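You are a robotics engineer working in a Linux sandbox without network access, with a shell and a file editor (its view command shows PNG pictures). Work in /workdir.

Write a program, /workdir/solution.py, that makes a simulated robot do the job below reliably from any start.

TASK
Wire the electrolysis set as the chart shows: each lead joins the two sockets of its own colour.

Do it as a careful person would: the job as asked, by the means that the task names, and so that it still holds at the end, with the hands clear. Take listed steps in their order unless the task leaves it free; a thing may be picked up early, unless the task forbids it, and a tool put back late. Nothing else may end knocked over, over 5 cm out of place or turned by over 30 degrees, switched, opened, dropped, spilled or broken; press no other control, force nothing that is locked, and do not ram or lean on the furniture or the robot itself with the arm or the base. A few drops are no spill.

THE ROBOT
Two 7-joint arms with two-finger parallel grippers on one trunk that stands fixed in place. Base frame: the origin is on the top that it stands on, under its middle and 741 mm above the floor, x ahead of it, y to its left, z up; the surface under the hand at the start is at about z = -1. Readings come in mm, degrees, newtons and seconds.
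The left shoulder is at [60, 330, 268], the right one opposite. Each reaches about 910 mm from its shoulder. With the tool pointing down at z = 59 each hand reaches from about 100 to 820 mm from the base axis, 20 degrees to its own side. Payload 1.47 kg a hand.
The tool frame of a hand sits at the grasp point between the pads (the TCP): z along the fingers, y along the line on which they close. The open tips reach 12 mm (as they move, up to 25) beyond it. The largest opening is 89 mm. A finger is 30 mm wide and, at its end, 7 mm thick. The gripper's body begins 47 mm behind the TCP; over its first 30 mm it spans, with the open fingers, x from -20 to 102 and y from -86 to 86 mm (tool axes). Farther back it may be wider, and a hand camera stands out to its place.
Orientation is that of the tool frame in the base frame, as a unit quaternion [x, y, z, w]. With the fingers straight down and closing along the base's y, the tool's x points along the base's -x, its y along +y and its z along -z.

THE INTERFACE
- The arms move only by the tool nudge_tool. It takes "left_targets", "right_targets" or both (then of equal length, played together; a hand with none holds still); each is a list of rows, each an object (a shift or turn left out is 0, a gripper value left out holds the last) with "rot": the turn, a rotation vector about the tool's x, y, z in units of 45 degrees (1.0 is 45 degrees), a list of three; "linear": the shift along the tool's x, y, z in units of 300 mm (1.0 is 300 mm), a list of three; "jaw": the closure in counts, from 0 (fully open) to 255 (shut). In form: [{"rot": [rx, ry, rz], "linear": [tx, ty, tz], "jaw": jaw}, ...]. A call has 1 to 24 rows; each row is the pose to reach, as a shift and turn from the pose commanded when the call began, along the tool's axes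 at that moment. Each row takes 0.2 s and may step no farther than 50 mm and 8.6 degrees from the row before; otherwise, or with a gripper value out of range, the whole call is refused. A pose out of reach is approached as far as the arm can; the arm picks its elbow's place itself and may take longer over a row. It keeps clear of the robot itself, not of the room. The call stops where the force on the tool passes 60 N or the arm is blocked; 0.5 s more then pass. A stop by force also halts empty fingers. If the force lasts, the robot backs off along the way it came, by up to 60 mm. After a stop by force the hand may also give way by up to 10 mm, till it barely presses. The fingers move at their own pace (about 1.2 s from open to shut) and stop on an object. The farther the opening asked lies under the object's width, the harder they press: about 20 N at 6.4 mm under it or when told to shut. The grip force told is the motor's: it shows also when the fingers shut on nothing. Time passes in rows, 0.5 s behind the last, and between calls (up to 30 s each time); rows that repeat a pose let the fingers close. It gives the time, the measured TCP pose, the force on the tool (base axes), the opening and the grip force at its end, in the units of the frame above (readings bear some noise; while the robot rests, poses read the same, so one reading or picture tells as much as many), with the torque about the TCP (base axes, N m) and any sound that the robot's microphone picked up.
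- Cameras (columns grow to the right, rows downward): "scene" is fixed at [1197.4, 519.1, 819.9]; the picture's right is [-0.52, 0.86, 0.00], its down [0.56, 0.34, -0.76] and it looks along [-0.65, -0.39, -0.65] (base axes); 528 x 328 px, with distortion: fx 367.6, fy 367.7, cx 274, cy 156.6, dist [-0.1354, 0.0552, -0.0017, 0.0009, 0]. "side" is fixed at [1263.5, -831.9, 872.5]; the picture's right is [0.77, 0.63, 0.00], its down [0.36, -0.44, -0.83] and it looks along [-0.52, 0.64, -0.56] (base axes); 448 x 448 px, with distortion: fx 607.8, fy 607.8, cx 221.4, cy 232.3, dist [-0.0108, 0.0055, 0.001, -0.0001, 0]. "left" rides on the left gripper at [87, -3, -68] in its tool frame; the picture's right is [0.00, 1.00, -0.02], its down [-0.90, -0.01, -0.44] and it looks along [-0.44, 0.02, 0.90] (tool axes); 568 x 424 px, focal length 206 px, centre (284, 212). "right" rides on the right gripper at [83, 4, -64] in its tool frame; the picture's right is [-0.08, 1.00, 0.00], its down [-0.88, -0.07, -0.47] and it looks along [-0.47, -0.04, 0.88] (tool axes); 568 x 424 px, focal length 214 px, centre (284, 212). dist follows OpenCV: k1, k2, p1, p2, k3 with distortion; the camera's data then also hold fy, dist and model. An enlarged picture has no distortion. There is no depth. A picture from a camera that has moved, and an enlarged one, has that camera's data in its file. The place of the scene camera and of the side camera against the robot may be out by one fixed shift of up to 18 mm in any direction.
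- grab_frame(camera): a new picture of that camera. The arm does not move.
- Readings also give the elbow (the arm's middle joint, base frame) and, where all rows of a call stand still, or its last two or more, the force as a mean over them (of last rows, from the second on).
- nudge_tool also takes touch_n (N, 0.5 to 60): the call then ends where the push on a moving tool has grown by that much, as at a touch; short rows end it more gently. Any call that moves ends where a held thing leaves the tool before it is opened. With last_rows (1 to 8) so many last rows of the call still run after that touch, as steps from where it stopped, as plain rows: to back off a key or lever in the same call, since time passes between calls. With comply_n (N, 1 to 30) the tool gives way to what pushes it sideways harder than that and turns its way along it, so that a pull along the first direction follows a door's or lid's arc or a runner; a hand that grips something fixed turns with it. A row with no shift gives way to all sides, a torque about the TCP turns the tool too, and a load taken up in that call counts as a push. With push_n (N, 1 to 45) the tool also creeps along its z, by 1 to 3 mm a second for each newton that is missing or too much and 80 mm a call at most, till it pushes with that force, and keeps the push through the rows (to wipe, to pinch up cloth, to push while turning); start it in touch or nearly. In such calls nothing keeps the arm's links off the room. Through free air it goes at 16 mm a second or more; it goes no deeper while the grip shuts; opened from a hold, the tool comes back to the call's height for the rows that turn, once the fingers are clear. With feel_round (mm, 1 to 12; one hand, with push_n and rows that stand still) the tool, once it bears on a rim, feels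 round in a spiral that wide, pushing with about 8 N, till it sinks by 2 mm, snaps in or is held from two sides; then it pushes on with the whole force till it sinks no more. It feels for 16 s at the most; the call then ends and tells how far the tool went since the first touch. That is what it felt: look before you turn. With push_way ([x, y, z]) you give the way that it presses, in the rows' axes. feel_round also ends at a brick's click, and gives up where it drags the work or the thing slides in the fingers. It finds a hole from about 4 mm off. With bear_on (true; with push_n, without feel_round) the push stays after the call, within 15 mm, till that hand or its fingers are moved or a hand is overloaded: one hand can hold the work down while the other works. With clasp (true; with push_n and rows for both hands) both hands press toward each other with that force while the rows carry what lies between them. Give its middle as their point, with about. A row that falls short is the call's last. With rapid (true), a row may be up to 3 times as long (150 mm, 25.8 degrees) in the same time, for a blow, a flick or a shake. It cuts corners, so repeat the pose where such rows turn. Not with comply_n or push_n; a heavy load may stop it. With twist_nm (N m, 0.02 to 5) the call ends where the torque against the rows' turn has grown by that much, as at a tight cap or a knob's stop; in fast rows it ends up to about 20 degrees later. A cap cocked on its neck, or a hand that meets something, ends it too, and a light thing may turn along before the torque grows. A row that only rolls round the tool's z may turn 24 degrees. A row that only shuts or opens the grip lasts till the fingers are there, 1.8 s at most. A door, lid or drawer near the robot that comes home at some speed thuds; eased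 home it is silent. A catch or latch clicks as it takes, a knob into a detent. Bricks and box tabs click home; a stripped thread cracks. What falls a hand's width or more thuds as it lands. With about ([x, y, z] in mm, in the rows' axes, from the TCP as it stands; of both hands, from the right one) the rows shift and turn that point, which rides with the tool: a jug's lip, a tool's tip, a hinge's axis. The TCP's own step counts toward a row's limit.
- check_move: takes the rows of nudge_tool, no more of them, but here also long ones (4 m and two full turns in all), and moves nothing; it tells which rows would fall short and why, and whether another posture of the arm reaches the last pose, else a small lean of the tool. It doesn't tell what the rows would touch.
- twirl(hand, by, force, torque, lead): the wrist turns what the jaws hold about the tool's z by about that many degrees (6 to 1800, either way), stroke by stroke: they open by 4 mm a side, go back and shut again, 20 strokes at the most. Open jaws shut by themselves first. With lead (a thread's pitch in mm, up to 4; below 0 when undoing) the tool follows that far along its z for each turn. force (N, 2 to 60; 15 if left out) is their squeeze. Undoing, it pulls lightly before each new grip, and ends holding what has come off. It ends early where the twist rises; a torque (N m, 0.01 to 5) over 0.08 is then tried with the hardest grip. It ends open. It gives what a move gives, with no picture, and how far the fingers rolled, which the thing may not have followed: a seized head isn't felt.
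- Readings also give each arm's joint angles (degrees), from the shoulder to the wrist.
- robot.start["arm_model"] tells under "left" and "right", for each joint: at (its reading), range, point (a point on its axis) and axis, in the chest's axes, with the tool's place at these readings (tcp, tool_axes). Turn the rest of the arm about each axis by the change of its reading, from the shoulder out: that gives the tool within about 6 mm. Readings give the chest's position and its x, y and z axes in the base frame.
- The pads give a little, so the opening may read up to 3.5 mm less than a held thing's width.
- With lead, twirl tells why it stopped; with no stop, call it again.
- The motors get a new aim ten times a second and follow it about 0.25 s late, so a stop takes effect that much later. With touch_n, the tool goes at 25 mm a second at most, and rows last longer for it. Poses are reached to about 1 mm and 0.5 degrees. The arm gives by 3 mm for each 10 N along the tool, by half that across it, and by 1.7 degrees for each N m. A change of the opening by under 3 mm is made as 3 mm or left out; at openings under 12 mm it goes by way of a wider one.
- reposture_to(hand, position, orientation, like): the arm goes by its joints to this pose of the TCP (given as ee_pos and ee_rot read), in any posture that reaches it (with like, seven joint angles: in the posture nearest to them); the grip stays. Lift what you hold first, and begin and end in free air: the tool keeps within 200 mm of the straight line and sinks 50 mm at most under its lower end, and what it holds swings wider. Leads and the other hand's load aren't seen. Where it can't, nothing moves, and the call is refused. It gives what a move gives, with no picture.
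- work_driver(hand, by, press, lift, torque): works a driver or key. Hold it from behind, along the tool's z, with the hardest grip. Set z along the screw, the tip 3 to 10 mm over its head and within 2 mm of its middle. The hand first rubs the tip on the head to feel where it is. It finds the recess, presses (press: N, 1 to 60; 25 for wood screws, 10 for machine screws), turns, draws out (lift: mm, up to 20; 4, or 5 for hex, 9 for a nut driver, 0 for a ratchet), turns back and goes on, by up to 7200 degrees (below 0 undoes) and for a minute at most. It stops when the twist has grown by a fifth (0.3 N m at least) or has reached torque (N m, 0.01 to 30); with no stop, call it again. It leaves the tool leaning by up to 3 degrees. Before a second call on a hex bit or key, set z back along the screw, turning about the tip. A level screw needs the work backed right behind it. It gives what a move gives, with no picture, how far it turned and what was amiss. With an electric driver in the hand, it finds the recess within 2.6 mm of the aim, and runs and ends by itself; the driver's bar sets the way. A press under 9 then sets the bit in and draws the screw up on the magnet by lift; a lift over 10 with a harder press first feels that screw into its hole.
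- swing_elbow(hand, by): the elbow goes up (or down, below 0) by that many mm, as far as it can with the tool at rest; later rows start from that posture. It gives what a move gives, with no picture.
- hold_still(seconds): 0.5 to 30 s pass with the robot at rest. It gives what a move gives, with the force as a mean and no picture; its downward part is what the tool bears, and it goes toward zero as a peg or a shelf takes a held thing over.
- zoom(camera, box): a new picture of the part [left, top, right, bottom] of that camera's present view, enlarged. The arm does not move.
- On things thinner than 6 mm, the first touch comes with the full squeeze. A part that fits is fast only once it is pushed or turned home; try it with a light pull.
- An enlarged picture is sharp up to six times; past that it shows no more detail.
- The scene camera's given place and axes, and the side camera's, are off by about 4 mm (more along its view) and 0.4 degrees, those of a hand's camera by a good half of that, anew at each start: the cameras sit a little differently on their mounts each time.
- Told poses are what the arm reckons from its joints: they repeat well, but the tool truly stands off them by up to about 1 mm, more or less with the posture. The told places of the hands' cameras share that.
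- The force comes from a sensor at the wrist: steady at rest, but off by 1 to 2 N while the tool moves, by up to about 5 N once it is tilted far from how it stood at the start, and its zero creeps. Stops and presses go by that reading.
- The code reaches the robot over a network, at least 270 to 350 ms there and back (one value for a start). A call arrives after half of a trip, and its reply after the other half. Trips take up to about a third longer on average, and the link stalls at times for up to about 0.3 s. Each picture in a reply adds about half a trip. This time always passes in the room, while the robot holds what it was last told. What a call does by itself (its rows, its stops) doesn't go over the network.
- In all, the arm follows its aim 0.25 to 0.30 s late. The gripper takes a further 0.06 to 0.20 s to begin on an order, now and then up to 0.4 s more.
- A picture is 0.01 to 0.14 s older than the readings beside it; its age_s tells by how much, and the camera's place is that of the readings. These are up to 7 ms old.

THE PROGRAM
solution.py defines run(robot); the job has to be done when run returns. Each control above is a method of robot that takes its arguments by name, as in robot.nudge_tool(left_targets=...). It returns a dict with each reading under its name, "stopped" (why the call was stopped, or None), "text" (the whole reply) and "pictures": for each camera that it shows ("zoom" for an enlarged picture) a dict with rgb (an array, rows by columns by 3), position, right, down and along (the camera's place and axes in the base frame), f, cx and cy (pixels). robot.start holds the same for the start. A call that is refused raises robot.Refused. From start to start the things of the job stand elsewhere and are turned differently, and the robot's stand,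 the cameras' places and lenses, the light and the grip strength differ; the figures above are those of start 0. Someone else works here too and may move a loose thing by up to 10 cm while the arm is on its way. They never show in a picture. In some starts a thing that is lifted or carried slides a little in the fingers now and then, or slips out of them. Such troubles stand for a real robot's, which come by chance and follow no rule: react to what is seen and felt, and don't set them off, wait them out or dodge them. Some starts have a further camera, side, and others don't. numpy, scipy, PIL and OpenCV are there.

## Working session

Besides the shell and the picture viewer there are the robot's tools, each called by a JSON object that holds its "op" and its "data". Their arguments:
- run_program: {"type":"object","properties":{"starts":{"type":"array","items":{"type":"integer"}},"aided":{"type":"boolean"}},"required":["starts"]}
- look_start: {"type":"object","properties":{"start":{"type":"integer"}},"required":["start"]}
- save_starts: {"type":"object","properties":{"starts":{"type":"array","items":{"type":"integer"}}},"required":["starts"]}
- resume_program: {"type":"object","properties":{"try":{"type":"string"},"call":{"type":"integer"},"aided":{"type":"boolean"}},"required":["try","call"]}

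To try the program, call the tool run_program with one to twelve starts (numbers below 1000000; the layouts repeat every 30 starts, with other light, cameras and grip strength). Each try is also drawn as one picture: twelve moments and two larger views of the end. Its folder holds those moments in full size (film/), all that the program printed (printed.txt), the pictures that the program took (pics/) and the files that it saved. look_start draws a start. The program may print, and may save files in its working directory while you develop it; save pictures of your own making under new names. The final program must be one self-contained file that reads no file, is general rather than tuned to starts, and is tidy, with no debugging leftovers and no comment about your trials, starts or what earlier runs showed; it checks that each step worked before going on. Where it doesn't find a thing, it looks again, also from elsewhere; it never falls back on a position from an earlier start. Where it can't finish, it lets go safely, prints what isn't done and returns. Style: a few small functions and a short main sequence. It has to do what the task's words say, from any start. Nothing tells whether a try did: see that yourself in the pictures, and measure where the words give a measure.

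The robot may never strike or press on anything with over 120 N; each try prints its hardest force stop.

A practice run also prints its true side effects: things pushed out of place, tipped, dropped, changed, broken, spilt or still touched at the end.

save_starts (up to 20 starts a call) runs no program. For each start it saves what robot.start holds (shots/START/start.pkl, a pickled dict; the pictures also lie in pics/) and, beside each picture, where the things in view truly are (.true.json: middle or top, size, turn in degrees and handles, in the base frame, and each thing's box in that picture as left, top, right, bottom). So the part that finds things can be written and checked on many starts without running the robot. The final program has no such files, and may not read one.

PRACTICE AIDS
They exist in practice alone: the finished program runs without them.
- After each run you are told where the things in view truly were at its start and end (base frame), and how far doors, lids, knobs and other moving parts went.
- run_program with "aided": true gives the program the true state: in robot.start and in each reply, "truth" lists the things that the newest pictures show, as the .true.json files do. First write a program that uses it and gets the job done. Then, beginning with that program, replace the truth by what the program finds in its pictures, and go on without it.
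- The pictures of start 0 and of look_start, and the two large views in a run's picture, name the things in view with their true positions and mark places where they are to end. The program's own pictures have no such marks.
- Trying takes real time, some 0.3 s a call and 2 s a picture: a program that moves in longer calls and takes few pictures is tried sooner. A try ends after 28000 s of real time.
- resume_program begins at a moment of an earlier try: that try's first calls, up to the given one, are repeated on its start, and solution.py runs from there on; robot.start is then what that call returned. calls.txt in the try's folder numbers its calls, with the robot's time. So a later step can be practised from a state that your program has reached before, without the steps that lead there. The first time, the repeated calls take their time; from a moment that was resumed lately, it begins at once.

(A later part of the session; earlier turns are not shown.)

View /workdir/v/ends_059.png

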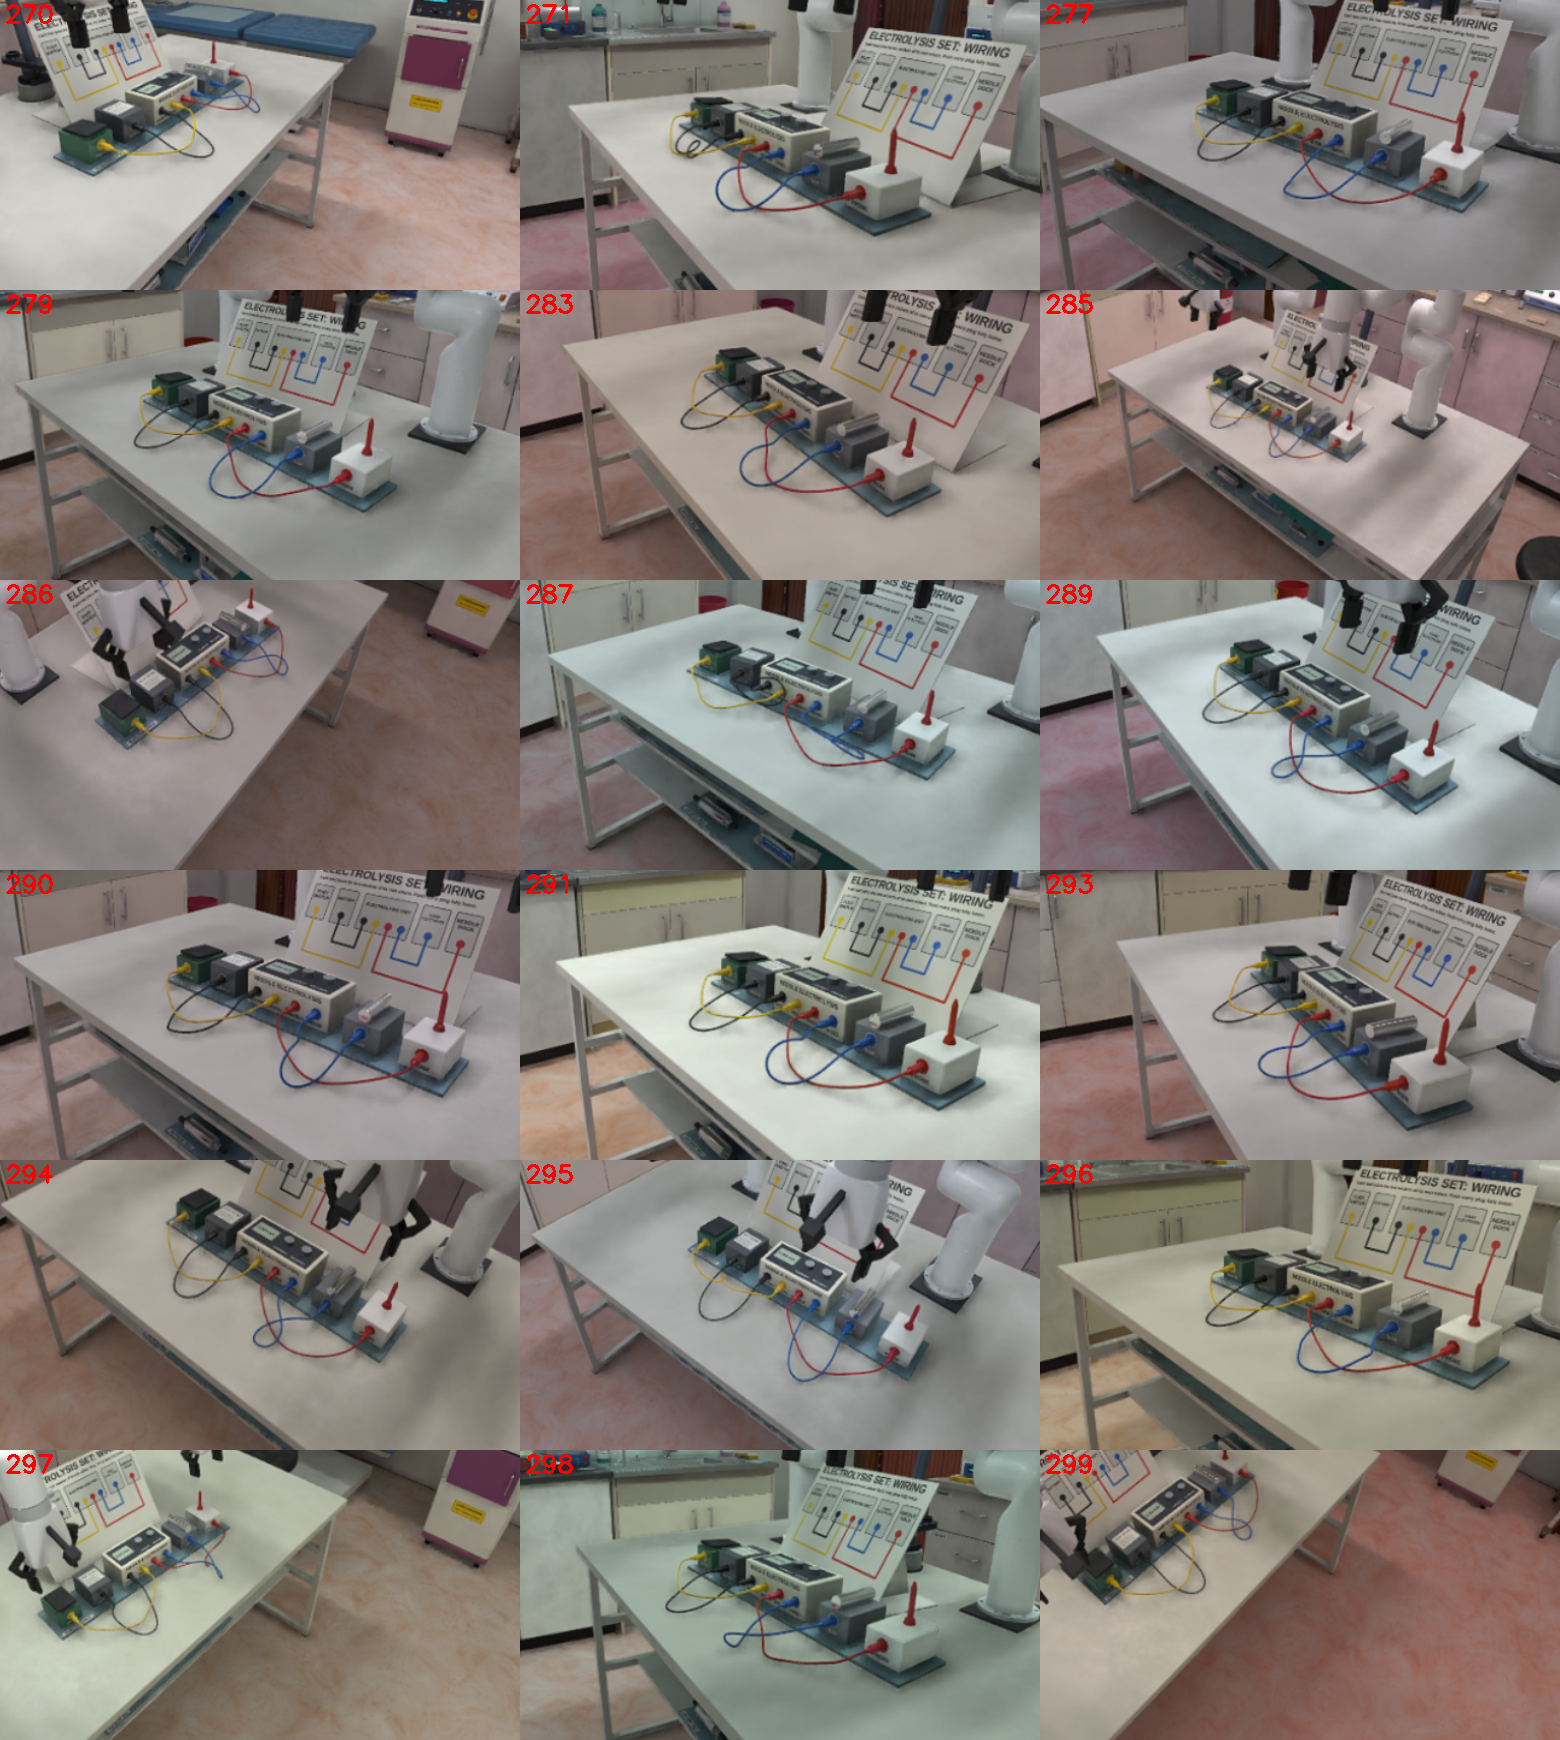

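View /workdir/runs/059_start287/film.png

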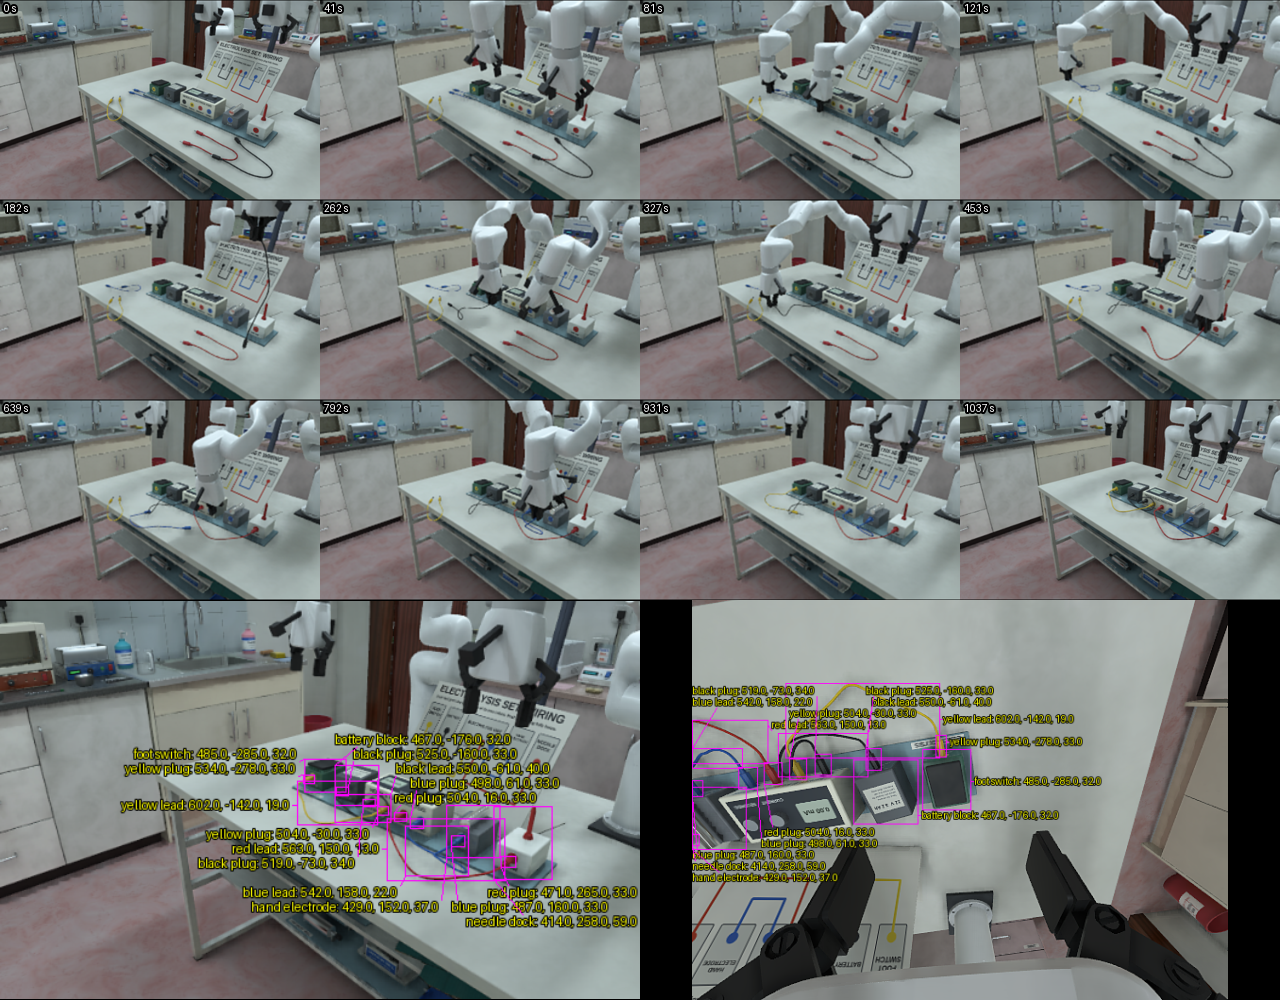

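```bash
cd /workdir && cmp solution.py final_v16.py && echo same; for d in runs/052_* runs/059_* runs/060_*; do cmp -s $d/solution.py solution.py || echo differs $d; done; cat runs/052_*/printed.txt runs/059_*/printed.txt runs/060_*/printed.txt | sort | uniq -c; grep -l Setback runs/052_*/printed.txt runs/059_*/printed.txt runs/060_*/printed.txt | wc -l
```

```text
same
     30 All four leads are plugged in.
      2 Setback: a lead caught on something or slipped out of the fingers
      2 Setback: the black plug could not be gripped
      4 Setback: the black plug sat badly in the fingers
      3 Setback: the blue plug sat badly in the fingers
      1 Setback: the red plug could not be gripped
      2 Setback: the red plug sat badly in the fingers
      1 Setback: the yellow plug could not be gripped
      1 Setback: the yellow plug sat badly in the fingers
      1 Setback: there was no room for the fingers round a plug
12
```

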